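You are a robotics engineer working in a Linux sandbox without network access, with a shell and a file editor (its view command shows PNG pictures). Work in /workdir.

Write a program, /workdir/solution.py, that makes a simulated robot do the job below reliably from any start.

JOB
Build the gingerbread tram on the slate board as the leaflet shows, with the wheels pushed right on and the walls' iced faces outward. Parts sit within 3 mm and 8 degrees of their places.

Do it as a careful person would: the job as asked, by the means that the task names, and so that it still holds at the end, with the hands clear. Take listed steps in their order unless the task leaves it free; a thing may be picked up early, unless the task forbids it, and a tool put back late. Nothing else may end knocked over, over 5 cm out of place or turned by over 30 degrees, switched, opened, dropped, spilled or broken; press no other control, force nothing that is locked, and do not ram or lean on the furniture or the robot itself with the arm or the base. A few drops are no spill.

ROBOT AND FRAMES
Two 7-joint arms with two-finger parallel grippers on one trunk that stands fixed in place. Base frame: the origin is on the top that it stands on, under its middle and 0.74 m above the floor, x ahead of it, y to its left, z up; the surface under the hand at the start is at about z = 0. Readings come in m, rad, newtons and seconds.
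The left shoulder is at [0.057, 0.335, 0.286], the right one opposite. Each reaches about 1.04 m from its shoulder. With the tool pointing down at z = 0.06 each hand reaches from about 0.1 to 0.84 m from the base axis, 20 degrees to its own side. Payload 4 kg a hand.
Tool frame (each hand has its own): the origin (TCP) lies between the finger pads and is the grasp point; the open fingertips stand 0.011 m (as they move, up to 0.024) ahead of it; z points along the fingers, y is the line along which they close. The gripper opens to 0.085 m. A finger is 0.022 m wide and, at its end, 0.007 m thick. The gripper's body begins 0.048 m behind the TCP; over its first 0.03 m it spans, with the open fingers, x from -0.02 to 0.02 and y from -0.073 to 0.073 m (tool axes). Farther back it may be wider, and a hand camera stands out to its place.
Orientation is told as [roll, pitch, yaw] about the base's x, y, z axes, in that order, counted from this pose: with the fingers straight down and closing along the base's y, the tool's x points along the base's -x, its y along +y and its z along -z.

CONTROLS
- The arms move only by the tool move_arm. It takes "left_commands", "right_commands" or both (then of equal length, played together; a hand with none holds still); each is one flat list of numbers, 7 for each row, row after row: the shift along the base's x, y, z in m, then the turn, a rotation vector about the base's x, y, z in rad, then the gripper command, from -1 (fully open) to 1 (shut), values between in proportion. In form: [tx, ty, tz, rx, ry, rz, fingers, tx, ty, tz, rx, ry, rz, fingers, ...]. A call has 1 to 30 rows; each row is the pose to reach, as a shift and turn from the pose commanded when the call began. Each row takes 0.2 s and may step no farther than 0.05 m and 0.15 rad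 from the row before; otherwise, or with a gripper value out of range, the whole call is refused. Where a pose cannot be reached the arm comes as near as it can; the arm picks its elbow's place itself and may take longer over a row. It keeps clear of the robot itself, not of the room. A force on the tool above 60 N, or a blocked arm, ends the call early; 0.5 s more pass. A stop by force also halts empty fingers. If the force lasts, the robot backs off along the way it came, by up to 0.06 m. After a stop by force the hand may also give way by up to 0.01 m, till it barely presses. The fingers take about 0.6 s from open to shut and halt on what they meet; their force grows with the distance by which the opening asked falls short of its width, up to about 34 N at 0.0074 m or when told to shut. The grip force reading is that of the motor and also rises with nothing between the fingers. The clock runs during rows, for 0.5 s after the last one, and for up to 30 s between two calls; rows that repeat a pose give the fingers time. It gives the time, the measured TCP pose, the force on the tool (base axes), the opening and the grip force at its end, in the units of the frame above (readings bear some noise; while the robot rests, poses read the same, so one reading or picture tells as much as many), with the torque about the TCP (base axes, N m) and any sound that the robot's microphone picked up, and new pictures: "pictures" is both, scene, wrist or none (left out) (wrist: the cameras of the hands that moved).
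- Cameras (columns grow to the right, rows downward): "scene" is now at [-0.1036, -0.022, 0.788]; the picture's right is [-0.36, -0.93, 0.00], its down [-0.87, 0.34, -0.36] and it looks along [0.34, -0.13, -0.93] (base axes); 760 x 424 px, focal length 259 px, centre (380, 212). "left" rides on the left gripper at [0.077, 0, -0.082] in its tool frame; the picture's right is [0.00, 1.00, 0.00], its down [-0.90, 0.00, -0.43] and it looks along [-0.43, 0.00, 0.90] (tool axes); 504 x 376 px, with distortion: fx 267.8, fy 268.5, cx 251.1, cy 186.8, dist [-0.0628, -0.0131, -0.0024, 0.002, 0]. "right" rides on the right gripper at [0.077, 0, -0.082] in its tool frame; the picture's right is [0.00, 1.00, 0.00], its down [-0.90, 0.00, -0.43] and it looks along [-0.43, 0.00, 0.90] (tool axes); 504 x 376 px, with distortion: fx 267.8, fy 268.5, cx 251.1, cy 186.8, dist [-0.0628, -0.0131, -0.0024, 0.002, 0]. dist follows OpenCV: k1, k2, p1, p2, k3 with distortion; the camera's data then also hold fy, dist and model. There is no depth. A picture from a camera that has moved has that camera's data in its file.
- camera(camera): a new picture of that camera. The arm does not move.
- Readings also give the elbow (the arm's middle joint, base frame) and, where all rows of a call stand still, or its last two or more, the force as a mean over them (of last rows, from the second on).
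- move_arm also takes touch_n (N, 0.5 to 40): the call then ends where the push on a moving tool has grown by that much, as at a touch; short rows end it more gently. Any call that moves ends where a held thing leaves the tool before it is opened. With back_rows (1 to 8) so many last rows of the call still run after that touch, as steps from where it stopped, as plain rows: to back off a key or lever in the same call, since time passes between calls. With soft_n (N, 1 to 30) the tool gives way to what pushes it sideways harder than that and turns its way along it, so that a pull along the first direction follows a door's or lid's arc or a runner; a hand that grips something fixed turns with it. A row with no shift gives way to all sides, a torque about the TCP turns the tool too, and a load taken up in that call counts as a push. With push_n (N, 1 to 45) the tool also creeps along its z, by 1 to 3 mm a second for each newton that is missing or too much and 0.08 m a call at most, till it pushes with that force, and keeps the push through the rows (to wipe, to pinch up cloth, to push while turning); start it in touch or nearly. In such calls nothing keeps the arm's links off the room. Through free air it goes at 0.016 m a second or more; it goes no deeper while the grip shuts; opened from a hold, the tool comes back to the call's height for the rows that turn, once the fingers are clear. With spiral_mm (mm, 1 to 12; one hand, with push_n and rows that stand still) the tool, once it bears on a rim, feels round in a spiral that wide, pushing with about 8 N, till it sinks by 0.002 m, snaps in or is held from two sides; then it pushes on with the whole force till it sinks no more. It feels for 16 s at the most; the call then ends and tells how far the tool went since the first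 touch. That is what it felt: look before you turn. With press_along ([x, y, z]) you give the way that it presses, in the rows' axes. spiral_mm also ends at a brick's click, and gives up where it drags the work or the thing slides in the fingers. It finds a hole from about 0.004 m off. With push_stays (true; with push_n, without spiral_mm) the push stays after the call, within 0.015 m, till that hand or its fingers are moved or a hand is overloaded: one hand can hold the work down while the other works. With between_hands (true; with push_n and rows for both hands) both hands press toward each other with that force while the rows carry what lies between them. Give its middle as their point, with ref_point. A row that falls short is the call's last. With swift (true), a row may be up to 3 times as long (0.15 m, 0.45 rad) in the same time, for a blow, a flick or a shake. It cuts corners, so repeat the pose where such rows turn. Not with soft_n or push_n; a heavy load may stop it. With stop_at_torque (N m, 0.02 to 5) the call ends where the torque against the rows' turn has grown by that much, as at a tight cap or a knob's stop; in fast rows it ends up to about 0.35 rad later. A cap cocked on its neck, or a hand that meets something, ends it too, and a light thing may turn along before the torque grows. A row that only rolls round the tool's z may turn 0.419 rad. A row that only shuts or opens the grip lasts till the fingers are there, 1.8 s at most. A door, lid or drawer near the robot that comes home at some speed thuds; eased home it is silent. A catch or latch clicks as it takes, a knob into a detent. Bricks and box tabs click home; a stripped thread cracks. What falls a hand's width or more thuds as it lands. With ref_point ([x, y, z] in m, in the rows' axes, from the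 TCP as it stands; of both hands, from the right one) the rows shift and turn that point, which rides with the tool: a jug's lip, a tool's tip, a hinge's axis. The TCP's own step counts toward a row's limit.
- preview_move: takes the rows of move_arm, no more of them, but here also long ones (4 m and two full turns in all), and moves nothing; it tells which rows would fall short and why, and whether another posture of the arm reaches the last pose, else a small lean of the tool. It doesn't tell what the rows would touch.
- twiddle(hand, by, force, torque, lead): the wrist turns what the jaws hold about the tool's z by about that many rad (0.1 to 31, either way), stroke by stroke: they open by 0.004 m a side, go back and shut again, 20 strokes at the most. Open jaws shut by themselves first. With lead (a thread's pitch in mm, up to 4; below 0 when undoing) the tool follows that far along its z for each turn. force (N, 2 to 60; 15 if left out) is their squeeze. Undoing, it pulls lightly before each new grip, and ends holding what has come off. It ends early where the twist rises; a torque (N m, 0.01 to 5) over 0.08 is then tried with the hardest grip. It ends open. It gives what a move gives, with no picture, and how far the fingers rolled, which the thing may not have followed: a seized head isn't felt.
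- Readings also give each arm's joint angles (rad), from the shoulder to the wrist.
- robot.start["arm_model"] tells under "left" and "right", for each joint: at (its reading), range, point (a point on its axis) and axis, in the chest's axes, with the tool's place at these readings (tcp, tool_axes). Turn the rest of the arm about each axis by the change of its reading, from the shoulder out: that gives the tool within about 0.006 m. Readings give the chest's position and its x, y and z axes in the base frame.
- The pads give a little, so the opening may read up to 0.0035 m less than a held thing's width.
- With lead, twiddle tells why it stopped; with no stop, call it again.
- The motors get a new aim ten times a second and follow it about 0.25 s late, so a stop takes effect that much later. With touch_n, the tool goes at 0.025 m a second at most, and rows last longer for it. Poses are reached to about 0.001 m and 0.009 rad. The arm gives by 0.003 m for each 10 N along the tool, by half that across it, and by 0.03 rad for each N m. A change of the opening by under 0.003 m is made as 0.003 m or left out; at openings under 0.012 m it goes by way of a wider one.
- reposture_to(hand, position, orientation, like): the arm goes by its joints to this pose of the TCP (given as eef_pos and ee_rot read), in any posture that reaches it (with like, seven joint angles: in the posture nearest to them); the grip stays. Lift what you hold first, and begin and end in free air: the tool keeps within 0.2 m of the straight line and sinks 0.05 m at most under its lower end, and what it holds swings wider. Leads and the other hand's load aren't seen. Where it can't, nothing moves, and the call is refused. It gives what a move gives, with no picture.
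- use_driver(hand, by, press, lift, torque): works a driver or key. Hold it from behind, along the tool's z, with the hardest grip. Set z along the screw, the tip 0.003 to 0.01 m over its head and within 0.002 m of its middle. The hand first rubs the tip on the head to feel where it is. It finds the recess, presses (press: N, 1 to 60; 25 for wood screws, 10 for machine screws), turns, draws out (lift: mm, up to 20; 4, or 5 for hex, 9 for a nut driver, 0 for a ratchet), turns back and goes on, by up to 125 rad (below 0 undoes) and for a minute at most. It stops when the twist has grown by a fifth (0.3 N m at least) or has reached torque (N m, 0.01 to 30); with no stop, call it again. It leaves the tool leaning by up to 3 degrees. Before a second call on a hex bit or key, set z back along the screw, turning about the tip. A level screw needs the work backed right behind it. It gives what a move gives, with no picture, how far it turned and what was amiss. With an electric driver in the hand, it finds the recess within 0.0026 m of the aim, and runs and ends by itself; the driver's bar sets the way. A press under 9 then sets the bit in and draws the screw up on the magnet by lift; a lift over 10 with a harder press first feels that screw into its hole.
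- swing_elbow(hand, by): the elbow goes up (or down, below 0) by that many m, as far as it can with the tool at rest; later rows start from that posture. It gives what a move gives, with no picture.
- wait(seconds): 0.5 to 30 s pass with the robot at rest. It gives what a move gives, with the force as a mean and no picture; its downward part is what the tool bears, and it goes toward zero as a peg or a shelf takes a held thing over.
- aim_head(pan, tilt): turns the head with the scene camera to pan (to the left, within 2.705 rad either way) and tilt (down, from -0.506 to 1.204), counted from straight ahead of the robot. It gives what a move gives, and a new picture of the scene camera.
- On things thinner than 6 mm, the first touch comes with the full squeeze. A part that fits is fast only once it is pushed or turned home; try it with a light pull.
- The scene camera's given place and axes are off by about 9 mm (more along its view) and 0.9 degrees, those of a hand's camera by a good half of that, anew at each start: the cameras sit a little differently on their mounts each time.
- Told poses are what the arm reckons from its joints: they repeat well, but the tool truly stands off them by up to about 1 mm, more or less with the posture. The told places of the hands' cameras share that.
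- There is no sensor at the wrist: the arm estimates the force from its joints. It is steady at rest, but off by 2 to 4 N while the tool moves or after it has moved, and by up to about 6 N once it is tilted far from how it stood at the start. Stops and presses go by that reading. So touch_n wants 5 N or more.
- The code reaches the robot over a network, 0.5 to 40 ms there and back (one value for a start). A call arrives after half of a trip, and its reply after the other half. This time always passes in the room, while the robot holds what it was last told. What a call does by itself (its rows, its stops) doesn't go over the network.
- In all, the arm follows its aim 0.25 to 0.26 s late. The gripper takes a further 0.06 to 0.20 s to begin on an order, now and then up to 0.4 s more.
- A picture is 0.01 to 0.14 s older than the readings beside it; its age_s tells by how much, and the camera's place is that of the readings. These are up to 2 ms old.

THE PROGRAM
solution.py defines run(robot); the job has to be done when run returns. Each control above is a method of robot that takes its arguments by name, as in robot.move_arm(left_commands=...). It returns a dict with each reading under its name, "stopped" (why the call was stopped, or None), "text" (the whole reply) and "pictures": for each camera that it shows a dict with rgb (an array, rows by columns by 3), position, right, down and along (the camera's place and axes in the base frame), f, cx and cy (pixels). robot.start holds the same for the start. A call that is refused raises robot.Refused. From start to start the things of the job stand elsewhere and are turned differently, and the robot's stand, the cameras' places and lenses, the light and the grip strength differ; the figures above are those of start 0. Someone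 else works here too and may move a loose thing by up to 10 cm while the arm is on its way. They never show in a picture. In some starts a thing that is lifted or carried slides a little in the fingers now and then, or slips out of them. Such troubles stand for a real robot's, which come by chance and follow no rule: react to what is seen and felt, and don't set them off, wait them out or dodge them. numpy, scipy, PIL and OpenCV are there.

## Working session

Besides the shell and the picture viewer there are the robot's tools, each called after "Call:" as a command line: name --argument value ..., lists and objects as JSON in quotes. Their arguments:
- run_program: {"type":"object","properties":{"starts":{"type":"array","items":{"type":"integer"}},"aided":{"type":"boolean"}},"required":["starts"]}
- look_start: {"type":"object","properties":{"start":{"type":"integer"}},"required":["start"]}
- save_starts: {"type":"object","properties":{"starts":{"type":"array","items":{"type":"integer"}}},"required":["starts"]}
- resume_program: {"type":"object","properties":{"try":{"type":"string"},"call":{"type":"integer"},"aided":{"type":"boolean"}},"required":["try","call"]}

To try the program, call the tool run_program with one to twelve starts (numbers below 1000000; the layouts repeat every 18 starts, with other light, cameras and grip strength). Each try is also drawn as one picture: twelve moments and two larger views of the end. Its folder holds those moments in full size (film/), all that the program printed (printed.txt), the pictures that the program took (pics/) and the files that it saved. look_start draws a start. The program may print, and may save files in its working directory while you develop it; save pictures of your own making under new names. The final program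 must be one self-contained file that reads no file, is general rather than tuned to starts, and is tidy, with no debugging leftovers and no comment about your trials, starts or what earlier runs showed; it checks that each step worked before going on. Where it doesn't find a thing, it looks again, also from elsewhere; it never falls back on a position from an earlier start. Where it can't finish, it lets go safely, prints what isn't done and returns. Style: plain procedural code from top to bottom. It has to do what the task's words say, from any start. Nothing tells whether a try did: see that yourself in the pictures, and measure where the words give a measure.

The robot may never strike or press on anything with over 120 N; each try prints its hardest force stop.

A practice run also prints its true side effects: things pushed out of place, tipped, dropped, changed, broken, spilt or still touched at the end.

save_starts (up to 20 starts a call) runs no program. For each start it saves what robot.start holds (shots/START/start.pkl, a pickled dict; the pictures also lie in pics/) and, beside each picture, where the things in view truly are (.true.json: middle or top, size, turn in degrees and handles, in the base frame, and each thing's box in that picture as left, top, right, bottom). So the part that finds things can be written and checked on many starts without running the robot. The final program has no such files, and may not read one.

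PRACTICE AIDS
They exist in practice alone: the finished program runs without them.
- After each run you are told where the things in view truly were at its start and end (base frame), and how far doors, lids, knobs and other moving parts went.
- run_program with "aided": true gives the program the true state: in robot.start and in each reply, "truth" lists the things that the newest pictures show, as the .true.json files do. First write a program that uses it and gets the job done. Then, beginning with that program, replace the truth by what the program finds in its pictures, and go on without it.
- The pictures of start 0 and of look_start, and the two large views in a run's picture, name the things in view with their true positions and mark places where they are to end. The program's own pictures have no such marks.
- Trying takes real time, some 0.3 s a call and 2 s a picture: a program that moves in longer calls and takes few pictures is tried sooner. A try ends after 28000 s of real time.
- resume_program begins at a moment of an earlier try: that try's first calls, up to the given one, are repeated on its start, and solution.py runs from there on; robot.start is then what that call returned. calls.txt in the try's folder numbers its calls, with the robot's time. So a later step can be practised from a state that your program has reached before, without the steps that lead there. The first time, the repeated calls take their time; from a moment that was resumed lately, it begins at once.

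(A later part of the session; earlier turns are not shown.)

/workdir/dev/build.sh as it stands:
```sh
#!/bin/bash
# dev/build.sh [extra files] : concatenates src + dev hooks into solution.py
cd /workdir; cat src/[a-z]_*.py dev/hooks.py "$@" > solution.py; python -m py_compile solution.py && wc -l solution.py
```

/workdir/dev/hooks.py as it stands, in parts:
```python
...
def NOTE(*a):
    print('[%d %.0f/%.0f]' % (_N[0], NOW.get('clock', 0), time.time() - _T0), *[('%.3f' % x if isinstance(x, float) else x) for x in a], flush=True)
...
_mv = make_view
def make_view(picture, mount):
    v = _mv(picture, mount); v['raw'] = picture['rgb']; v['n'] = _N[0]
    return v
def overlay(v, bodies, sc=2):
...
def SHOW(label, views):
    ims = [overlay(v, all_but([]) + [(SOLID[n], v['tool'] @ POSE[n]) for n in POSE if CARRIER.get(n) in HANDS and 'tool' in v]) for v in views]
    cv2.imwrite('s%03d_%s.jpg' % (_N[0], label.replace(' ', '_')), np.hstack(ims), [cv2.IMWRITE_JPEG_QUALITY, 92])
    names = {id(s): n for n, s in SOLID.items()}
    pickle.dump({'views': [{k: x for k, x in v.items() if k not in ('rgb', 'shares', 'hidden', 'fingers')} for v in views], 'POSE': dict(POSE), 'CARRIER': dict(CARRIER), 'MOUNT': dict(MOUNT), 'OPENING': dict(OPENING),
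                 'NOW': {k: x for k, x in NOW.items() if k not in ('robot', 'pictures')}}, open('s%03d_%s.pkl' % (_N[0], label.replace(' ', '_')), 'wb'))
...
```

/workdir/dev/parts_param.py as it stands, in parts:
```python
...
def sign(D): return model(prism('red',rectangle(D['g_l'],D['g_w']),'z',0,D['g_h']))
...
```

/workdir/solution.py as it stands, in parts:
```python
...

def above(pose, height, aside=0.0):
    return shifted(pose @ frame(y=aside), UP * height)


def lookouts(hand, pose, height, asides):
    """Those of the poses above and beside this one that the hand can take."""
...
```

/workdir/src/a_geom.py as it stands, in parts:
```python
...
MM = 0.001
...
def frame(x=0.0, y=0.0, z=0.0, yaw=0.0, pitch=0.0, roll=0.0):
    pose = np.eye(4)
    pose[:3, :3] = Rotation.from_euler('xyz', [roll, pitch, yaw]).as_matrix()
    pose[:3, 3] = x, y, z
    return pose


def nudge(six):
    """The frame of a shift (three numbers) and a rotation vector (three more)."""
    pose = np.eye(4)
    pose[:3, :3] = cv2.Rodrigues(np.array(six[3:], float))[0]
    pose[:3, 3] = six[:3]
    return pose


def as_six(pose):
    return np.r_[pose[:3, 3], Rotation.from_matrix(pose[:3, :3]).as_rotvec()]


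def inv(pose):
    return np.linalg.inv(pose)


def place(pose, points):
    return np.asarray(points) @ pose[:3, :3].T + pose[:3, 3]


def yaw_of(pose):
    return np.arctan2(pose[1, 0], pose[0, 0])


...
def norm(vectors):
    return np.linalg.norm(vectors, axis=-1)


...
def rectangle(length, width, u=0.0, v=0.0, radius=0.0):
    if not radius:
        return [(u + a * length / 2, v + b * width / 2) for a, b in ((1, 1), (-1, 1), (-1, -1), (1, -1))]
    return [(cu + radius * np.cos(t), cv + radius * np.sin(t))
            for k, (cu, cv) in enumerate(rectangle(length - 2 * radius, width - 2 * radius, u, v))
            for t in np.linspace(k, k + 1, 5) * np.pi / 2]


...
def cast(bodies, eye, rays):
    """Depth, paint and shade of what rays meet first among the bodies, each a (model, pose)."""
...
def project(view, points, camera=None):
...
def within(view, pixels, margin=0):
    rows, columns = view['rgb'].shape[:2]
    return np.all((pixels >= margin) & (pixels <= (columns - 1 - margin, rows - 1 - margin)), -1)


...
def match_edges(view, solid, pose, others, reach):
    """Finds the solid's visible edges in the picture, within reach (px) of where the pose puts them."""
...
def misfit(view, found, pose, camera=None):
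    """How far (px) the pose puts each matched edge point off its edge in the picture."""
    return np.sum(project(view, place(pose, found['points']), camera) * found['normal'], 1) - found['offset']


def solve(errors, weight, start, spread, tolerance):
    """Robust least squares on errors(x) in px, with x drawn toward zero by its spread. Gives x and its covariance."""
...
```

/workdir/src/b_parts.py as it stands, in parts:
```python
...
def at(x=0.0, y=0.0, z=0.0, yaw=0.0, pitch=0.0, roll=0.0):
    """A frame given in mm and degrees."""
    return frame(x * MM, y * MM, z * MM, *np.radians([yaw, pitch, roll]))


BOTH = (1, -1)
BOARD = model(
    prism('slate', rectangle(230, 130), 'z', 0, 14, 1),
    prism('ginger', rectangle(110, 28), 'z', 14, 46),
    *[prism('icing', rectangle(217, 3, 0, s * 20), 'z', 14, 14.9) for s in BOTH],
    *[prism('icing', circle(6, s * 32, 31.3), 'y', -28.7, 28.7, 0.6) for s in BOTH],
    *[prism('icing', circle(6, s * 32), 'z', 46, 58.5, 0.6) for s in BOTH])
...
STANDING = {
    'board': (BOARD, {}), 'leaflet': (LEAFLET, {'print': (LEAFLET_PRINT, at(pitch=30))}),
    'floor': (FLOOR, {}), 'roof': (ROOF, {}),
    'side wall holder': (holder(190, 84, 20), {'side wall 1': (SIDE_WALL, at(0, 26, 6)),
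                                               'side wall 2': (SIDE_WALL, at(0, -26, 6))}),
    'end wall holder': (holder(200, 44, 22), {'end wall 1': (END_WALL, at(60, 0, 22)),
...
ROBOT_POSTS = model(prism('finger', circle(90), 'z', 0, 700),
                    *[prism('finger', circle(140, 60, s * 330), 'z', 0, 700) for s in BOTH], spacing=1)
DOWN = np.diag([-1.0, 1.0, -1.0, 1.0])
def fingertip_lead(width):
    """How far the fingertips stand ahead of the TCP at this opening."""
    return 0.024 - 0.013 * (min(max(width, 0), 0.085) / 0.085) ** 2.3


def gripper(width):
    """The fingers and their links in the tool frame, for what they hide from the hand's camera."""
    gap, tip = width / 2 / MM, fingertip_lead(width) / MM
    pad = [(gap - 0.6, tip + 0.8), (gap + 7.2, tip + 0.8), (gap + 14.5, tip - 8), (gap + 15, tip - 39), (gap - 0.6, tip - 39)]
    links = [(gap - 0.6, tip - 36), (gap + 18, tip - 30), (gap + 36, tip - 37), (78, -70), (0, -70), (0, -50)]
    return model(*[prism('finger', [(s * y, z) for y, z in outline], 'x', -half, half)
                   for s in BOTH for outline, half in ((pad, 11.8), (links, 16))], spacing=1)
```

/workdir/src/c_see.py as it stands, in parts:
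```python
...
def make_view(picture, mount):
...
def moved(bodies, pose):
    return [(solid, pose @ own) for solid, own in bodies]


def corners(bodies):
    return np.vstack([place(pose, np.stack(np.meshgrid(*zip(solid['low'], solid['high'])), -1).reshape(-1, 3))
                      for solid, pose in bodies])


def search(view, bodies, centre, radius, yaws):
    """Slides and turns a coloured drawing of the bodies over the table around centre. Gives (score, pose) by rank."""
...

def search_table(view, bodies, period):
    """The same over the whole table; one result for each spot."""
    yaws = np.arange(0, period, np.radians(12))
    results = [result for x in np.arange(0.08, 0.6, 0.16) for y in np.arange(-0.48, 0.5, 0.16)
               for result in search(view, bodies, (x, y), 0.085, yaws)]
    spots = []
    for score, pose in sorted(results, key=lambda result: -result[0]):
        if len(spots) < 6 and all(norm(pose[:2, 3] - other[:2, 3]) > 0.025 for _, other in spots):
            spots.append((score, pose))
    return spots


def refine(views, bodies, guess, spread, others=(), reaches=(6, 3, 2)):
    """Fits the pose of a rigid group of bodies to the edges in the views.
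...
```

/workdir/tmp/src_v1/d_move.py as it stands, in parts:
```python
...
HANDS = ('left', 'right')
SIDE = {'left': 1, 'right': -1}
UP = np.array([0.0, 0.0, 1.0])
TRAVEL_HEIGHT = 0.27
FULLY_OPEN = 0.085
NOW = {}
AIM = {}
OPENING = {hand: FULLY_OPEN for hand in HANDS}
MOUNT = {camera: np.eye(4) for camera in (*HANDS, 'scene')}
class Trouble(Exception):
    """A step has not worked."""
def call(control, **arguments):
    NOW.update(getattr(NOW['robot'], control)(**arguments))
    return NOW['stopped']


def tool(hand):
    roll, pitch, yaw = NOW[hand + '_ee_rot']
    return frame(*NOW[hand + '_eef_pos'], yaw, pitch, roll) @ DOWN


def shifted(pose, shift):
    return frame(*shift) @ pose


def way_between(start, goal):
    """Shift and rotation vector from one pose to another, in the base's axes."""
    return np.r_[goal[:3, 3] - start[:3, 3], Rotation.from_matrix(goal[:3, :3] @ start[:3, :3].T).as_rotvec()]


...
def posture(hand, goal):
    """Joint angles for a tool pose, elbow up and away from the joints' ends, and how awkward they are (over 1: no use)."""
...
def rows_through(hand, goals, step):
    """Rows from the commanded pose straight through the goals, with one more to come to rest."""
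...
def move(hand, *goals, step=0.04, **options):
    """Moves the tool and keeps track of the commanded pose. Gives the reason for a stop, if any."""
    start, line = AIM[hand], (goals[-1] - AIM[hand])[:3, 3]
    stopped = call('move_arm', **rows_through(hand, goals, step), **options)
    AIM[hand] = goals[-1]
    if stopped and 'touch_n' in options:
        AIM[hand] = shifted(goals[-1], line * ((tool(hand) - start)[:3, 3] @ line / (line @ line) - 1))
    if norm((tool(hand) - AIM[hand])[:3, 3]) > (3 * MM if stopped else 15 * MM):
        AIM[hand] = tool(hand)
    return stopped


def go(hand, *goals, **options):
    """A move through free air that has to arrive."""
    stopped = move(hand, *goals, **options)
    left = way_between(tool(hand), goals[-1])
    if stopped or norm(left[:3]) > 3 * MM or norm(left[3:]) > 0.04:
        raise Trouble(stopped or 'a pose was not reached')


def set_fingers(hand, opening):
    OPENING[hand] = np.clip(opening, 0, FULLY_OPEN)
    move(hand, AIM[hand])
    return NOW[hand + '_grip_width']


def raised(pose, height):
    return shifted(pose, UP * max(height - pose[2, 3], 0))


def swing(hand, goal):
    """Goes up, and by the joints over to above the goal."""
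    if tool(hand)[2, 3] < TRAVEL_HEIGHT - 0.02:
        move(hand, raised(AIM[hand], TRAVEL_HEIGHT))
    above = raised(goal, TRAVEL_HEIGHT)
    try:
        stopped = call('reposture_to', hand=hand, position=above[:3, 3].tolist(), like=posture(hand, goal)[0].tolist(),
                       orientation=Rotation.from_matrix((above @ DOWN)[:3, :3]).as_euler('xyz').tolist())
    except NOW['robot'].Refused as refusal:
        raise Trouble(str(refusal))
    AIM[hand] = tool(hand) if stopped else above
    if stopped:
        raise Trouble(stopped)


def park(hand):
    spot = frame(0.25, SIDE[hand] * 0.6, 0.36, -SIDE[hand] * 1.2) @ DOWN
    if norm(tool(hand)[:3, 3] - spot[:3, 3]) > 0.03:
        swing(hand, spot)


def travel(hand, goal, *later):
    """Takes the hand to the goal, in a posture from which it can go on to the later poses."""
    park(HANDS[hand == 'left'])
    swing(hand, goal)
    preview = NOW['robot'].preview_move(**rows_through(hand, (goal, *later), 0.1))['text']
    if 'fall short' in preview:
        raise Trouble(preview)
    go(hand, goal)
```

```bash
cd /workdir && python - <<'E'
s=open('src/c_see.py').read()
s=s.replace('''def search_table(view, bodies, period):
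    """The same over the whole table; one result for each spot."""
    yaws = np.arange(0, period, np.radians(12))
''','''def search_table(view, bodies, yaws):
    """The same over the whole table; one result for each spot."""
''')
s=s.replace('''    for score, pose in sorted(results, key=lambda result: -result[0]):
        if len(spots) < 6 and all(norm(pose[:2, 3] - other[:2, 3]) > 0.025 for _, other in spots):''','''    for score, pose in sorted(results, key=lambda result: -result[0]):
        if len(spots) < 3 and all(norm(pose[:2, 3] - other[:2, 3]) > 0.04 for _, other in spots):''')
open('src/c_see.py','w').write(s)

s=open('src/d_move.py').read()
s=s.replace('''    NOW.update(getattr(NOW['robot'], control)(**arguments))
    return NOW['stopped']
''','''    try:
        NOW.update(getattr(NOW['robot'], control)(**arguments))
    except NOW['robot'].Refused as refusal:
        raise Trouble(str(refusal))
    return NOW['stopped']
''')
a=s.index("    try:\n        stopped = call('reposture_to'"); b=s.index("    AIM[hand] = tool(hand) if stopped else above")
s=s[:a]+'''    stopped = call('reposture_to', hand=hand, position=above[:3, 3].tolist(), like=posture(hand, goal)[0].tolist(),
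                   orientation=Rotation.from_matrix((above @ DOWN)[:3, :3]).as_euler('xyz').tolist())
'''+s[b:]
s=s.replace("above = raised(goal, TRAVEL_HEIGHT)","high = raised(goal, TRAVEL_HEIGHT)").replace("position=above[","position=high[").replace("(above @ DOWN)","(high @ DOWN)").replace("if stopped else above","if stopped else high")
s=s.replace('''    preview = NOW['robot'].preview_move(**rows_through(hand, (goal, *later), 0.1))['text']
    if 'fall short' in preview:
        raise Trouble(preview)
    go(hand, goal)''','''    call('preview_move', **rows_through(hand, (goal, *later), 0.1))
    if 'fall short' in NOW['text']:
        raise Trouble(NOW['text'])
    if goal[2, 3] < TRAVEL_HEIGHT:
        go(hand, goal)''')
s=s.replace('''def swing(hand, goal):''','''def above(pose, height, aside=0.0):
    return shifted(pose @ frame(y=aside), UP * height)


def swing(hand, goal):''')
s=s.replace('''def raised(''','''def holding(hand):
    """Whether something keeps the fingers wider than they were asked to be."""
    return NOW[hand + '_grip_width'] > OPENING[hand] + 1 * MM


def raised(''')
s=s.replace("""    if norm((tool(hand) - AIM[hand])[:3, 3]) > (3 * MM if stopped else 15 * MM):""","""    if 'push_n' in options or norm((tool(hand) - AIM[hand])[:3, 3]) > (3 * MM if stopped else 15 * MM):""")
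open('src/d_move.py','w').write(s)
E
cat > src/e_world.py <<'E'


# ---------------------------------------------------------------- where things are

NOWHERE = frame(9.0)
HALF_TURN = at(yaw=180)
SOLID, POSE, CARRIER = {}, {}, {}
for stand, (stand_solid, contents) in STANDING.items():
    SOLID.update({stand: stand_solid, **{name: solid for name, (solid, _) in contents.items()}})
    POSE.update({stand: NOWHERE, **{name: NOWHERE @ own for name, (_, own) in contents.items()}})
    CARRIER.update({name: stand for name in contents})

# How far a fit may stray from its guess: three shifts, then three turns.
ROUGHLY = [15 * MM, 15 * MM, 3 * MM, 0.008, 0.008, 0.15]
ON_TABLE = [3 * MM, 3 * MM, 1.5 * MM, 0.004, 0.004, 0.03]
SEATED = [1 * MM, 1 * MM, 0.5 * MM, 0.02, 0.02, 0.02]


def load_of(carrier):
    return [name for name in CARRIER if CARRIER[name] == carrier]


def group(name):
    """The thing that stands on the table with this one in it, followed by all that it carries."""
    root = CARRIER.get(name, name)
    return [root] + load_of(root)


def as_rigid(names):
    return [(SOLID[name], inv(POSE[names[0]]) @ POSE[name]) for name in names]


def all_but(names):
    return [(SOLID[name], POSE[name]) for name in POSE if name not in names and CARRIER.get(name) not in HANDS]


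def put(names, pose):
    """Notes that the first of these things is at this pose, and the others with it."""
    change = pose @ inv(POSE[names[0]])
    POSE.update({name: change @ POSE[name] for name in names})


def clearance(pose, opening, bodies, load=()):
    """The least gap between the hand and its load, taken as a heap of balls, and the bodies, the robot or the table."""
    gap, tip = opening / 2 / MM, fingertip_lead(opening) / MM
    balls = [(x, s * (gap + r), tip - back, r) for s in BOTH for back, r in ((4, 4), (12, 6), (22, 7), (32, 7))
             for x in (r - 11, 0, 11 - r)]
    balls += [(0, s * y, z, r) for s in BOTH for y, z, r in ((gap + 16, tip - 48, 16), (52, -66, 22), (18, -68, 20))]
    balls += [(0, 0, -115, 48), (0, 0, -175, 48), (80, 0, -88, 25), (55, 0, -100, 22)]
    balls = np.array(balls + [(*corner / MM, 5) for name in load for corner in corners([(SOLID[name], POSE[name])])]) * MM
    centres = place(pose, balls[:, :3])
    gaps = list(centres[:, 2] - balls[:, 3])
    for solid, body_pose in [*bodies, (ROBOT_POSTS, np.eye(4))]:
        own = place(inv(body_pose), centres)
        near = norm(own - own.clip(solid['low'], solid['high'])) < balls[:, 3] + 0.01
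        for p, (centre, radius) in itertools.product(solid['prisms'], zip(own[near], balls[near, 3])):
            u, v, w = centre[p['axes']]
            beside = min(cv2.pointPolygonTest(p['start'].astype(np.float32), (u, v), True), 0)
            gaps.append(np.hypot(beside, w - np.clip(w, p['low'][2], p['high'][2])) - radius)
    return min(gaps)


def look(hand):
    """A picture from the hand's camera, in which the fingers and what they hold are known to be in the way."""
    call('camera', camera=hand)
    view = make_view(NOW['pictures'][hand], MOUNT[hand])
    view['tool'] = tool(hand)
    view['fingers'] = gripper(NOW[hand + '_grip_width']), view['tool']
    view['hidden'] = [view['fingers']] + [(SOLID[name], view['tool'] @ POSE[name]) for name in load_of(hand)]
    return view


def looking_at(point, yaw, height, lean):
    """The upright tool pose whose camera is at this height and sees the point at this angle from straight down."""
    return frame(*point[:2], 0, yaw) @ frame(0.077 - height * np.tan(lean), 0, height - 0.082) @ DOWN


def look_down_at(point):
    """A picture of a point on the table from high above, with the hand that gets there most easily."""
    options = []
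    for hand, yaw in itertools.product(HANDS, np.radians(np.arange(-135, 181, 45))):
        goal = looking_at(point, yaw, 0.38, 0.3)
        cost = posture(hand, goal)[1] + 0.1 * abs(yaw) - SIDE[hand] * point[1] + len(load_of(hand))
        options.append((cost + 9 * (clearance(goal, FULLY_OPEN, all_but([]), load_of(hand)) < 0.01), hand, goal))
    _, hand, goal = min(options, key=lambda option: option[0])
    travel(hand, goal)
    return look(hand)


def look_from_head():
    for hand in HANDS:
        park(hand)
    call('aim_head', pan=0.0, tilt=1.2)
    return make_view(NOW['pictures']['scene'], np.eye(4))


def fit(views, names, spread, reaches=(4, 2, 2), guess=None):
    """Fits the pose of these things as one. The spread counts along level axes."""
    guess = POSE[names[0]] if guess is None else guess
    level = frame(*guess[:3, 3], yaw_of(guess))
    found = refine(views, moved(as_rigid(names), inv(level) @ guess), level, spread, all_but(names), reaches)
    return dict(found, pose=found['pose'] @ inv(level) @ guess)


def merit(found):
    return found['count'] * found['share']


def spot(view, names, last, radius):
    """Finds things that were at the last pose, and may have been shifted and turned since. Gives their fit, or None."""
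    best = fit([view], names, ROUGHLY, (8, 4, 2, 2), last)
    if best['share'] < 0.7 or best['count'] < 15:
        attitude = frame(*-last[:2, 3]) @ last
        for _, pose in search(view, moved(as_rigid(names), attitude), last[:2, 3], radius, np.radians(range(-90, 90, 10)))[:4]:
            best = max(best, fit([view], names, ROUGHLY, (10, 6, 3, 2), pose @ attitude), key=merit)
    NOTE('  spot', names[0], as_six(inv(last) @ best['pose']) / MM, best['share'], best['count'])
    return best if best['share'] > 0.55 and best['count'] >= 15 else None


def close_views(points, seen):
    """The two nearest pictures by the hands that show these points; then a new one."""
    clear = [view for view in seen if 'tool' in view and within(view, project(view, points)).all()
             and np.isinf(cast(view['hidden'], view['camera'][:3, 3], points - view['camera'][:3, 3])[0]).all()]
    yield from sorted(clear, key=lambda view: norm(view['camera'][:3, 3] - points.mean(0)))[:2]
    seen.append(look_down_at(points.mean(0)))
    yield seen[-1]


def overviews(seen):
    """Pictures of the table to search in: the head's, then the hands'. The head's is kept first among the seen ones."""
    if not seen:
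        seen.append(look_from_head())
    yield seen[0]
    for point in ((0.4, 0.2), (0.4, -0.2), (0.15, 0.15), (0.15, -0.15)):
        seen.append(look_down_at(point))
        yield seen[-1]


def find(name, seen):
    """Searches the whole table for a thing that stands on it, and makes sure of it with a hand's camera."""
    names = group(name)
    put(names, NOWHERE)
    two_faced = any('wall' in part for part in names)
    yaws = np.radians(range(-48, 49, 12) if name == 'leaflet' else range(0, 360 if two_faced else 180, 12))
    for overview in overviews(seen):
        for score, guess in search_table(dict(overview, hidden=overview['hidden'] + all_but(names)), as_rigid(names), yaws):
            NOTE('guess', name, float(score), guess[:2, 3] / MM)
            for view in close_views(corners(moved(as_rigid(names)[-1:], guess)), seen):
                fits = [spot(view, names, guess @ turn, 0.05) for turn in (np.eye(4), HALF_TURN)[:1 + two_faced]]
                best = max(filter(None, fits), key=merit, default=None)
                if best and best['share'] > 0.65:
                    put(names, best['pose'])
                    return
    raise Trouble(f'the {name} is nowhere to be seen')


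def calibrate(hand):
    """Learns how the hand's camera sits on its mount from pictures of the board, taken from several sides."""
    views, edges = [], []
    for turn, height, lean in ((0, 0.36, 0.25), (1.4, 0.26, 0.4), (2.8, 0.26, 0.25), (-1.4, 0.26, 0.4)):
        travel(hand, looking_at(POSE['board'][:3, 3], -SIDE[hand] * (1.5 - turn), height, lean))
        view = look(hand)
        found = spot(view, ['board'], POSE['board'], 0.12)
        if found is None:
            raise Trouble('the board is not where it was seen')
        found = fit([view], ['board'], [5 * MM] * 3 + [0.03] * 3, guess=found['pose'])
        views.append(view)
        edges.append(match_edges(view, BOARD, found['pose'], view['hidden'], 2))
        POSE['board'] = frame(*found['pose'][:2, 3], 0, yaw_of(found['pose']))

    def errors(x):
        return np.concatenate([misfit(view, found, POSE['board'] @ nudge(x[6:]), view['told'] @ nudge(x[:6]))
                               for view, found in zip(views, edges)])

    x, spread = np.zeros(12), np.array([6 * MM] * 3 + [0.012] * 3 + [20 * MM, 20 * MM, 0.02 * MM, 0.001, 0.001, 0.1])
    for tolerance in (20, 1.5):
        x, _ = solve(errors, np.concatenate([found['weight'] for found in edges]), x, spread, tolerance)
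    NOTE('calibrate', hand, x / MM, np.median(np.abs(errors(x))), len(errors(x)))
    if np.mean(np.abs(errors(x)) < 1.5) < 0.85:
        raise Trouble('the pictures of the board disagree')
    MOUNT[hand] = nudge(x[:6])
    POSE['board'] = POSE['board'] @ nudge(x[6:])
    return [dict(view, camera=view['told'] @ MOUNT[hand]) for view in views]


def survey():
    """Sets both hands' cameras right and finds every thing on the table."""
    seen, waiting = [], list(HANDS)
    for _ in range(4):
        try:
            find('board', seen)
            del seen[1:]
            while waiting:
                seen += calibrate(waiting[0])
                waiting.pop(0)
            for name in list(STANDING)[1:]:
                find(name, seen)
            SHOW('survey', seen)
            return
        except Trouble as trouble:
            print(f'Looking again: {trouble}')
            seen = []
    raise Trouble('not everything was found')
E
cat > src/f_build.py <<'E'


# ---------------------------------------------------------------- choosing a grip

# For each kind of part: how far it goes in from its first touch, and the ways to hold it, best first.
# A way is the place of the fingertips (mm), the turn of the hand, and the part's width between the fingers.
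KINDS = {
    'wheel': (15, [((0, 8.3, -5.5), -90, 28)]),
    'floor': (13, [((0, 0, 14), 90, 40), ((0, 0, 2.5), 0, 54), ((0, 0, 14), 0, 24)]),
    'end wall': (14, [((0, 0, 38), -90, 74), ((0, 0, 48), 0, 6), ((0, 0, 48), 180, 6)]),
    'side wall': (60, [((-28, 0, 40), 0, 6), ((28, 0, 40), 180, 6)]),
    'roof': (16, [((0, 0, 9), 0, 30)]),
    'sign': (10, [((0, 0, 4), 90, 34), ((0, 0, 4), 0, 15)]),
    'pantograph': (13, [((0, 0, 14), 0, 6)])}

# The leaflet's steps: the part, its place on the board, and the parts that take it.
STEPS = [*[(f'wheel {k + 1}', at(x, y, 31.3, 0 if y > 0 else 180), ['board'])
           for k, (x, y) in enumerate(rectangle(64, 39.4))],
         ('floor', at(0, 0, 46), ['board']),
         ('end wall 1', at(70, 0, 56, -90), ['floor']), ('end wall 2', at(-70, 0, 56, 90), ['floor']),
         ('side wall 1', at(0, 23, 56), ['end wall 1', 'end wall 2']),
         ('side wall 2', at(0, -23, 56, 180), ['end wall 1', 'end wall 2']),
         ('roof', at(0, 0, 116), ['end wall 1', 'end wall 2', 'side wall 1', 'side wall 2']),
         ('sign 1', at(70, 0, 122, -90), ['roof', 'end wall 1']), ('sign 2', at(-70, 0, 122, 90), ['roof', 'end wall 2']),
         ('pantograph', at(0, 0, 136), ['roof'])]
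PLACE = {'board': np.eye(4), **{name: pose for name, pose, _ in STEPS}}
SUPPORTS = {name: supports for name, _, supports in STEPS}


def kind(name):
    return name.rstrip(' 1234')


def lookouts(hand, pose, height, asides):
    """Those of the poses above and beside this one that the hand can take."""
    poses = [above(pose, height, aside) for aside in asides]
    return [p for p in poses if clearance(p, FULLY_OPEN, all_but([]), load_of(hand)) > 0.003
            and posture(hand, p)[1] < 1] or [above(pose, height)]


def outer_lookout(hand, pose, name):
    """Above the pose and to its side, if possible on the side of the part's outer face."""
    aside = 0.06 * np.sign(pose[:3, 1] @ POSE[name][:3, 1] + 0.5)
    return lookouts(hand, pose, 0.08, (aside, -aside))[0]


def choose_grip(name, tried):
    """The best hand and hold that reach both the part and its place without touching anything else."""
    turns = [np.eye(4)] if 'wall' in name else [np.eye(4), HALF_TURN]
    goal = POSE['board'] @ PLACE[name]
    options = []
    for rank, (tips, yaw, width) in enumerate(KINDS[kind(name)][1]):
        opening = min((width + (10 if kind(name) == 'wheel' else 16)) * MM, FULLY_OPEN)
        for lean, hand, before, after in itertools.product((0, 15, -15, 30, -30), HANDS, turns, turns[:1 + (kind(name) != 'wheel')]):
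            hold = at(*tips, yaw) @ at(z=6) @ at(pitch=lean) @ DOWN @ frame(z=6 * MM - fingertip_lead(width * MM))
            start, end = POSE[name] @ before @ hold, goal @ after @ hold
            key = hand, rank, lean, before is HALF_TURN, after is HALF_TURN
            cost = rank * 0.5 + abs(lean) / 20 + 0.5 * abs(start[1, 3] - SIDE[hand] * 0.3) + 0.4 * tried.count(key)
            options.append({'cost': cost, 'key': key, 'hand': hand, 'hold': before @ hold, 'turn': before @ after,
                            'start': start, 'end': end, 'width': width * MM, 'opening': opening})
    best = {'cost': 6}
    for grip in sorted(options, key=lambda grip: grip['cost']):
        if grip['cost'] > best['cost']:
            break
        gap = min(clearance(grip['start'], grip['opening'], all_but([name])),
                  clearance(grip['end'], grip['width'], all_but([name])))
        if gap > 0:
            grip['cost'] += max(0, 0.004 - gap) * 50 + sum(posture(grip['hand'], raised(grip[moment], height))[1]
                                                         for moment in ('start', 'end') for height in (0, TRAVEL_HEIGHT))
            best = min(best, grip, key=lambda grip: grip['cost'])
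    if 'hand' not in best:
        raise Trouble(f'no way to take hold of the {name}')
    NOTE('grip', name, best['key'], best['cost'])
    return best


# ---------------------------------------------------------------- taking a part

def pick(name, grip):
    hand, hold, names = grip['hand'], grip['hold'], group(name)
    OPENING[hand] = grip['opening']
    travel(hand, outer_lookout(hand, grip['start'], name), grip['start'])
    views = [look(hand)]
    found = spot(views[0], names, POSE[names[0]], 0.13)
    if found is None:
        SHOW(name + ' unseen', views)
        put(names, NOWHERE)
        raise Trouble(f'the {names[0]} is not where it was seen')
    put(names, found['pose'])
    change = way_between(grip['start'], POSE[name] @ hold)
    if norm(change[:3]) > 10 * MM or norm(change[3:]) > 0.15:
        raise Trouble(f'the {names[0]} has been moved')

    top = corners([(SOLID[name], POSE[name])])[:, 2].max()
    hover = top + 8 * MM - place(POSE[name] @ hold, [0, 0, fingertip_lead(grip['opening'])])[2]
    go(hand, above(POSE[name] @ hold, 0.07), above(POSE[name] @ hold, hover))
    views.append(look(hand))
    put(names, fit(views, names, ON_TABLE)['pose'])
    found = fit(views, [name], SEATED)
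    NOTE('part', name, as_six(inv(POSE[name]) @ found['pose']) / MM, found['share'], found['count'], 'z', POSE[names[0]][2, 3] / MM)
    if found['share'] < 0.55:
        SHOW(name + ' unclear', views)
        raise Trouble(f'the {name} is not as expected')
    POSE[name] = found['pose']
    SHOW(name + ' pick', views)

    grip['start'] = POSE[name] @ hold
    go(hand, above(grip['start'], hover))
    move(hand, grip['start'], step=0.005, touch_n=10)
    if norm((tool(hand) - grip['start'])[:3, 3]) > 3 * MM:
        raise Trouble(f'the fingers have met something on their way down to the {name}')
    width = set_fingers(hand, max(grip['width'] - 5 * MM, grip['width'] / 2))
    NOTE('width', width / MM, NOW[hand + '_finger_force'], NOW[hand + '_ft_force'])
    if not holding(hand) or width > grip['width'] + 2 * MM:
        raise Trouble(f'the fingers have missed the {name}')
    POSE[name], CARRIER[name] = inv(tool(hand)) @ POSE[name] @ grip['turn'], hand
    go(hand, above(AIM[hand], 0.025), step=0.004)


def measure_held(name, hand, views):
    """Fits the part's pose in the fingers. All pictures show it alike, against different backgrounds."""
    if not holding(hand):
        raise Trouble(f'the {name} has slipped out of the fingers')
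    last = views[-1]
    alike = [dict(view, camera=last['camera'], hidden=moved([view['fingers'], *all_but([name])], last['camera'] @ inv(view['camera'])))
             for view in views]
    found = refine(alike, [(SOLID[name], POSE[name])], last['tool'], [1 * MM, 1.5 * MM, 1.5 * MM, 0.004, 0.015, 0.004], (), (7, 3, 2))
    NOTE('held', name, as_six(inv(last['tool']) @ found['pose']) / MM, found['share'], found['count'])
    return inv(last['tool']) @ found['pose'] @ POSE[name]


# ---------------------------------------------------------------- setting a part in

def way_out(name):
    """The direction in which the part would come off the tram."""
    return POSE['board'][:3, :3] @ PLACE[name][:3, 1 if kind(name) == 'wheel' else 2]


def measure_place(name, views):
    """Where the part belongs, judged by the parts that take it."""
    tram, supports = group('board'), SUPPORTS[name]
    found = fit(views, tram, ON_TABLE)
    put(tram, found['pose'])
    near = fit(views, supports, [0.5 * MM] * 3 + [0.004, 0.004, 0.008], (2, 2))
    NOTE('place', POSE['board'][:3, 3] / MM, found['share'], found['count'], as_six(inv(POSE[supports[0]]) @ near['pose']) / MM, near['share'], near['count'])
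    if found['share'] < 0.5:
        SHOW(name + ' lost tram', views)
        raise Trouble('the tram is not as expected')
    return near['pose'] @ inv(PLACE[supports[0]]) @ PLACE[name]


def look_at_place(name, hand, clear):
    """Carries the part over the tram and takes pictures from both sides of its place."""
    for _ in range(3):
        board = POSE['board']
        home = board @ PLACE[name] @ inv(POSE[name])
        poses = lookouts(hand, shifted(home, way_out(name) * clear), 0.05, (0.085, -0.085))
        travel(hand, *poses, home)
        views = [look(hand)]
        found = spot(views[0], group('board'), board, 0.13)
        if found is None:
            SHOW(name + ' no board', views)
            find('board', [])
            continue
        put(group('board'), found['pose'])
        if norm(corners([(BOARD, board)]) - corners([(BOARD, found['pose'])])).max() < 15 * MM:
            for pose in poses[1:]:
                go(hand, pose)
                views.append(look(hand))
            return views
    raise Trouble('the board does not stay in sight')


def line_up(hand, goal, tip, out):
    """The arm stops anywhere within its dead band, so it comes in anew till the part's tip is right over its place."""
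    for k in range(6):
        off = place(goal, tip) - place(tool(hand), tip)
        if k and norm(np.cross(off, out)) < (0.2 + 0.04 * k) * MM:
            break
        aim = shifted(goal, place(goal, tip) - goal[:3, 3] - tool(hand)[:3, :3] @ tip) if k else goal
        go(hand, shifted(aim, (2 * out + 1.5 * np.array([np.cos(2.4 * k), np.sin(2.4 * k), 0]) + UP) * MM), aim)
    NOTE('lined', k, off / MM, way_between(tool(hand), goal)[3:] / MM)


def push(hand, home, out, to):
    """Pushes gently along the way in till the part is so far from home, or bears. Gives how far from home it is."""
    move(hand, shifted(AIM[hand], out * (to - (AIM[hand] - home)[:3, 3] @ out)), step=0.001, touch_n=8)
    NOTE('pushed', POSE['board'][:3, :3].T @ (tool(hand) - home)[:3, 3] / MM, NOW[hand + '_ft_force'])
    return (tool(hand) - home)[:3, 3] @ out


def push_wheel_on(name, hand, home, depth):
    """A wheel that misses its stub shoves the board along, so this is ruled out by sight before it goes right on."""
    out = way_out(name)
    push(hand, home, out, depth - 6 * MM)
    found = fit([look(hand)], group('board'), ROUGHLY, (12, 6, 3, 2))
    shoved = (POSE['board'] @ PLACE[name] - found['pose'] @ PLACE[name])[:3, 3] @ out
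    NOTE('shoved', shoved / MM, found['share'])
    if shoved > 2 * MM:
        put(group('board'), found['pose'])
        return False
    return push(hand, home, out, -2.5 * MM) < 3 * MM


def lower_in(name, hand, home, depth):
    """Lowers the part, feeling round for the opening where it bears. True once it is in far enough to be let go."""
    out, catch = way_out(name), min(depth, 30 * MM)
    left = push(hand, home, out, -2.5 * MM)
    for _ in range(2):
        if left < 2.5 * MM:
            break
        felt = move(hand, AIM[hand], push_n=10, spiral_mm=2.5, press_along=(-out).tolist())
        left = (tool(hand) - home)[:3, 3] @ out
        NOTE('spiral', POSE['board'][:3, :3].T @ (tool(hand) - home)[:3, 3] / MM, felt and felt[29:100])
        if left < catch - 5 * MM:
            break
    return left < catch - 2 * MM


def insert(name, hand):
    depth = KINDS[kind(name)][0] * MM
    clear = depth + 4 * MM
    views = look_at_place(name, hand, clear)
    for _ in range(3):
        entry = shifted(measure_place(name, views) @ inv(measure_held(name, hand, views)), way_out(name) * clear)
        go(hand, above(entry, 0.03), entry)
        views.append(look(hand))
        POSE[name] = measure_held(name, hand, views)
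        home, out = measure_place(name, views) @ inv(POSE[name]), way_out(name)
        SHOW(name + ' place', views)
        tip = place(POSE[name], [0, 0, 0 if kind(name) == 'wheel' else SOLID[name]['low'][2]])
        line_up(hand, shifted(home, out * (depth + 2.5 * MM)), tip, out)
        if (push_wheel_on if kind(name) == 'wheel' else lower_in)(name, hand, home, depth):
            release(hand)
            return
        go(hand, shifted(AIM[hand], out * (clear - (AIM[hand] - home)[:3, 3] @ out)), step=0.004)
        views = look_at_place(name, hand, clear)
    raise Trouble(f'the {name} does not go in')


def release(hand):
    """Opens the fingers a little and lifts them off whatever they held."""
    for name in load_of(hand):
        POSE[name] = tool(hand) @ POSE[name]
        del CARRIER[name]
    set_fingers(hand, max(NOW[hand + '_grip_width'] + 9 * MM, 15 * MM))
    move(hand, above(AIM[hand], 0.05), step=0.015)


def check(name, hand):
    """Makes sure by sight that the part sits in its place."""
    go(hand, outer_lookout(hand, above(AIM[hand], -0.05), name))
    views, let_go_at = [look(hand)], POSE[name]
    POSE[name], CARRIER[name] = POSE['board'] @ PLACE[name], 'board'
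    put(group('board'), fit(views, group('board')[:-1], ON_TABLE)['pose'])
    spread = [0.7 * MM, 3 * MM, 0.7 * MM] if kind(name) == 'wheel' else [0.7 * MM, 0.7 * MM, 3 * MM]
    found = fit(views, [name], spread + [0.03] * 3, (8, 4, 2))
    off = as_six(inv(POSE[name]) @ found['pose'])
    NOTE('CHECK', name, off / MM, found['share'], found['count'])
    SHOW(name + ' check', views)
    if found['share'] < 0.55 or np.abs(off[:3]).max() > 3 * MM or norm(off[3:]) > 0.08:
        POSE[name] = found['pose'] if found['share'] > 0.55 else let_go_at
        del CARRIER[name]
        raise Trouble(f'the {name} does not sit in its place')


# ---------------------------------------------------------------- the job

def free_hand(grip):
    """After a mishap: puts what the hand still holds back where it was taken, and lifts the hand clear."""
    hand = grip['hand']
    if load_of(hand) and holding(hand):
        travel(hand, above(grip['start'], 0.03))
        move(hand, above(grip['start'], -1 * MM), step=0.002, touch_n=8)
    release(hand)


def build(name):
    tried = []
    for _ in range(6):
        grip = None
        try:
            if POSE[name][0, 3] > 5:
                find(group(name)[0], [])
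            grip = choose_grip(name, tried)
            pick(name, grip)
            insert(name, grip['hand'])
            check(name, grip['hand'])
            return
        except Trouble as trouble:
            print(f'Trying again: {trouble}')
            NOTE('TROUBLE', name, trouble)
            if grip:
                SHOW(name + ' trouble', [look(grip['hand'])])
                tried.append(grip['key'])
                free_hand(grip)
    raise Trouble(f'the {name} could not be set in')


def run(robot):
    NOW.update(robot.start, robot=robot)
    AIM.update({hand: tool(hand) for hand in HANDS})
    try:
        survey()
        for name, _, _ in STEPS:
            build(name)
    except Trouble as trouble:
        print(f'Stopping: {trouble}')
    for hand in HANDS:
        park(hand)
    missing = [name for name, _, _ in STEPS if CARRIER.get(name) != 'board']
    print('Not done: ' + ', '.join(missing) if missing else 'The tram is built.')
E
python - <<'E'
s=open('/workdir/dev/hooks.py').read()
s=s.replace("    ims = [overlay(v, all_but([])","    ims = [cv2.resize(overlay(v, all_but([])").replace("in HANDS and 'tool' in v]) for v in views]","in HANDS and 'tool' in v]), (1008, 752)) for v in views]")
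s=s.replace("    v = _mv(picture, mount); v['raw'] = picture['rgb']; v['n'] = _N[0]","    v = _mv(picture, mount); v['raw'] = picture['rgb']; v['n'] = _N[0]\n    h = min(HANDS, key=lambda h: norm(tool(h)[:3, 3] - v['told'][:3, 3])); v['hand'] = h; v['width'] = NOW[h + '_grip_width']")
open('/workdir/dev/hooks.py','w').write(s)
E
cat >> dev/hooks.py <<'E'
def _wrap_preview():
    global call
    inner = call
    def call(control, **k):
        if control == 'preview_move':
            _N[0] += 1; NOW['text'] = NOW['robot'].preview_move(**k)['text']; return
        return inner(control, **k)
E
sed -i '/^def _wrap_preview/,$d' dev/hooks.py
python - <<'E'
s=open('/workdir/src/d_move.py').read()
s=s.replace("    return NOW['stopped']\n","    return NOW.get('stopped')\n")
open('/workdir/src/d_move.py','w').write(s)
E
dev/build.sh; df -h /workdir | tail -1; du -sh runs
```

```text
1184 solution.py
/dev/vda        252G  1.8G   80G   3% /
301M	runs
```

```bash
cd /workdir && sed -i "s/    two_faced = any('wall' in part for part in names)/    two_faced = len(names) > 1/" src/e_world.py && dev/build.sh
```

```text
1184 solution.py
```

Call:
run_program --starts '[15]'

```text
start 15: the program ran to its end; ended at 219 s after 64 calls; force stops 0; side effects: none; picture: runs/019_start15/film.png
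truly, at the start (base frame, m): slate board middle [0.362, -0.038, 0.03], turned -85.0 degrees; chocolate wheel middle [0.25, 0.225, 0.02], turned -120.0 degrees; chocolate wheel middle [0.293, 0.2, 0.02], turned -120.0 degrees; chocolate wheel middle [0.215, 0.164, 0.02], turned -120.0 degrees; chocolate wheel middle [0.259, 0.14, 0.02], turned -120.0 degrees; gingerbread floor middle [0.184, -0.136, 0.012], turned -112.0 degrees; gingerbread end wall middle [0.401, 0.283, 0.053], turned -64.0 degrees; gingerbread end wall middle [0.455, 0.176, 0.053], turned -64.0 degrees; gingerbread side wall middle [0.444, -0.32, 0.036], turned -105.0 degrees; gingerbread side wall middle [0.495, -0.333, 0.036], turned -105.0 degrees; gingerbread roof middle [0.325, -0.331, 0.01], turned -100.0 degrees; marzipan sign middle [0.174, 0.004, 0.009], turned 34.0 degrees; marzipan sign middle [0.471, -0.089, 0.009], turned 51.0 degrees; chocolate pantograph middle [0.307, 0.343, 0.033], turned -58.0 degrees; biscuit holder middle [0.428, 0.229, 0.011], turned -64.0 degrees; leaflet middle [0.681, 0.042, 0.133], turned -85.0 degrees
truly, at the end (base frame, m): slate board middle [0.362, -0.038, 0.03], turned -85.0 degrees; chocolate wheel middle [0.25, 0.225, 0.02], turned -120.0 degrees; chocolate wheel middle [0.293, 0.2, 0.02], turned -120.0 degrees; chocolate wheel middle [0.215, 0.164, 0.02], turned -120.0 degrees; chocolate wheel middle [0.259, 0.14, 0.02], turned -120.0 degrees; gingerbread floor middle [0.184, -0.136, 0.012], turned -112.0 degrees; gingerbread end wall middle [0.401, 0.283, 0.053], turned -64.0 degrees; gingerbread end wall middle [0.455, 0.176, 0.053], turned -64.0 degrees; gingerbread side wall middle [0.444, -0.32, 0.036], turned -105.0 degrees; gingerbread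 side wall middle [0.495, -0.333, 0.036], turned -105.0 degrees; gingerbread roof middle [0.325, -0.331, 0.01], turned -100.0 degrees; marzipan sign middle [0.174, 0.004, 0.009], turned 34.0 degrees; marzipan sign middle [0.471, -0.089, 0.009], turned 51.0 degrees; chocolate pantograph middle [0.307, 0.343, 0.033], turned -58.0 degrees; biscuit holder middle [0.307, 0.343, 0.01], turned -58.0 degrees
[3 23/10] guess board 0.585 [365.07 -29.11]
[6 36/15]   spot board [-12.74   1.45   0.5    3.4   -0.45 -28.44] 0.984 370
[10 52/21]   spot board [ 1.55  2.04  3.49  2.74 -3.57  4.32] 0.986 505
[14 68/26]   spot board [ 2.91 -3.55  4.26  2.16  7.6   0.45] 0.998 994
[19 76/29]   spot board [  2.65   3.67   4.46 -10.46   5.44  -0.24] 0.995 976
[24 85/33]   spot board [ -4.92   2.88   3.83  -3.01 -10.55   2.32] 0.989 979
[24 85/33] calibrate left [-5.4  -6.39  2.58 -6.24 15.27  0.25  1.63 -3.08  0.   -2.16 -1.79  5.21] 0.193 3528
[29 97/37]   spot board [  0.35  -6.58   0.96  -5.1    4.86 -10.9 ] 0.976 525
[33 113/42]   spot board [-3.71  3.48  0.84  2.23  1.57  0.58] 0.995 990
[38 120/45]   spot board [ 2.32  4.61  0.84 -0.43 -5.83 -0.57] 0.983 843
[43 130/49]   spot board [ 5.78 -3.79  0.91 -8.74 -4.26  0.48] 0.977 916
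[43 130/49] calibrate right [ 2.16 -3.03  0.2  -6.19  6.64 -1.01 -4.07  0.33 -0.   -3.14 -2.16  3.5 ] 0.200 3331
[43 130/50] guess leaflet 0.608 [ -9.73 435.13]
Looking again: it found no way there; nothing moved
[47 139/57] guess board 0.585 [365.07 -29.11]
[50 153/62]   spot board [ -7.76   0.6   -0.51  -0.7   -3.51 -25.59] 0.992 374
[50 153/63] guess leaflet 0.608 [ -9.73 435.13]
Looking again: it found no way there; nothing moved
[53 166/71] guess board 0.586 [365.07 -29.11]
[56 180/76]   spot board [ -7.92   1.01  -0.34  -0.8   -3.25 -25.02] 0.992 383
[56 180/77] guess leaflet 0.608 [ -9.73 435.13]
Looking again: it found no way there; nothing moved
[59 193/85] guess board 0.585 [365.07 -29.11]
[62 207/91]   spot board [ -7.75   0.97  -0.36  -1.64  -2.24 -25.38] 0.987 375
[62 207/92] guess leaflet 0.604 [ -9.73 435.13]
Looking again: it found no way there; nothing moved
Stopping: not everything was found
Not done: wheel 1, wheel 2, wheel 3, wheel 4, floor, end wall 1, end wall 2, side wall 1, side wall 2, roof, sign 1, sign 2, pantograph
```

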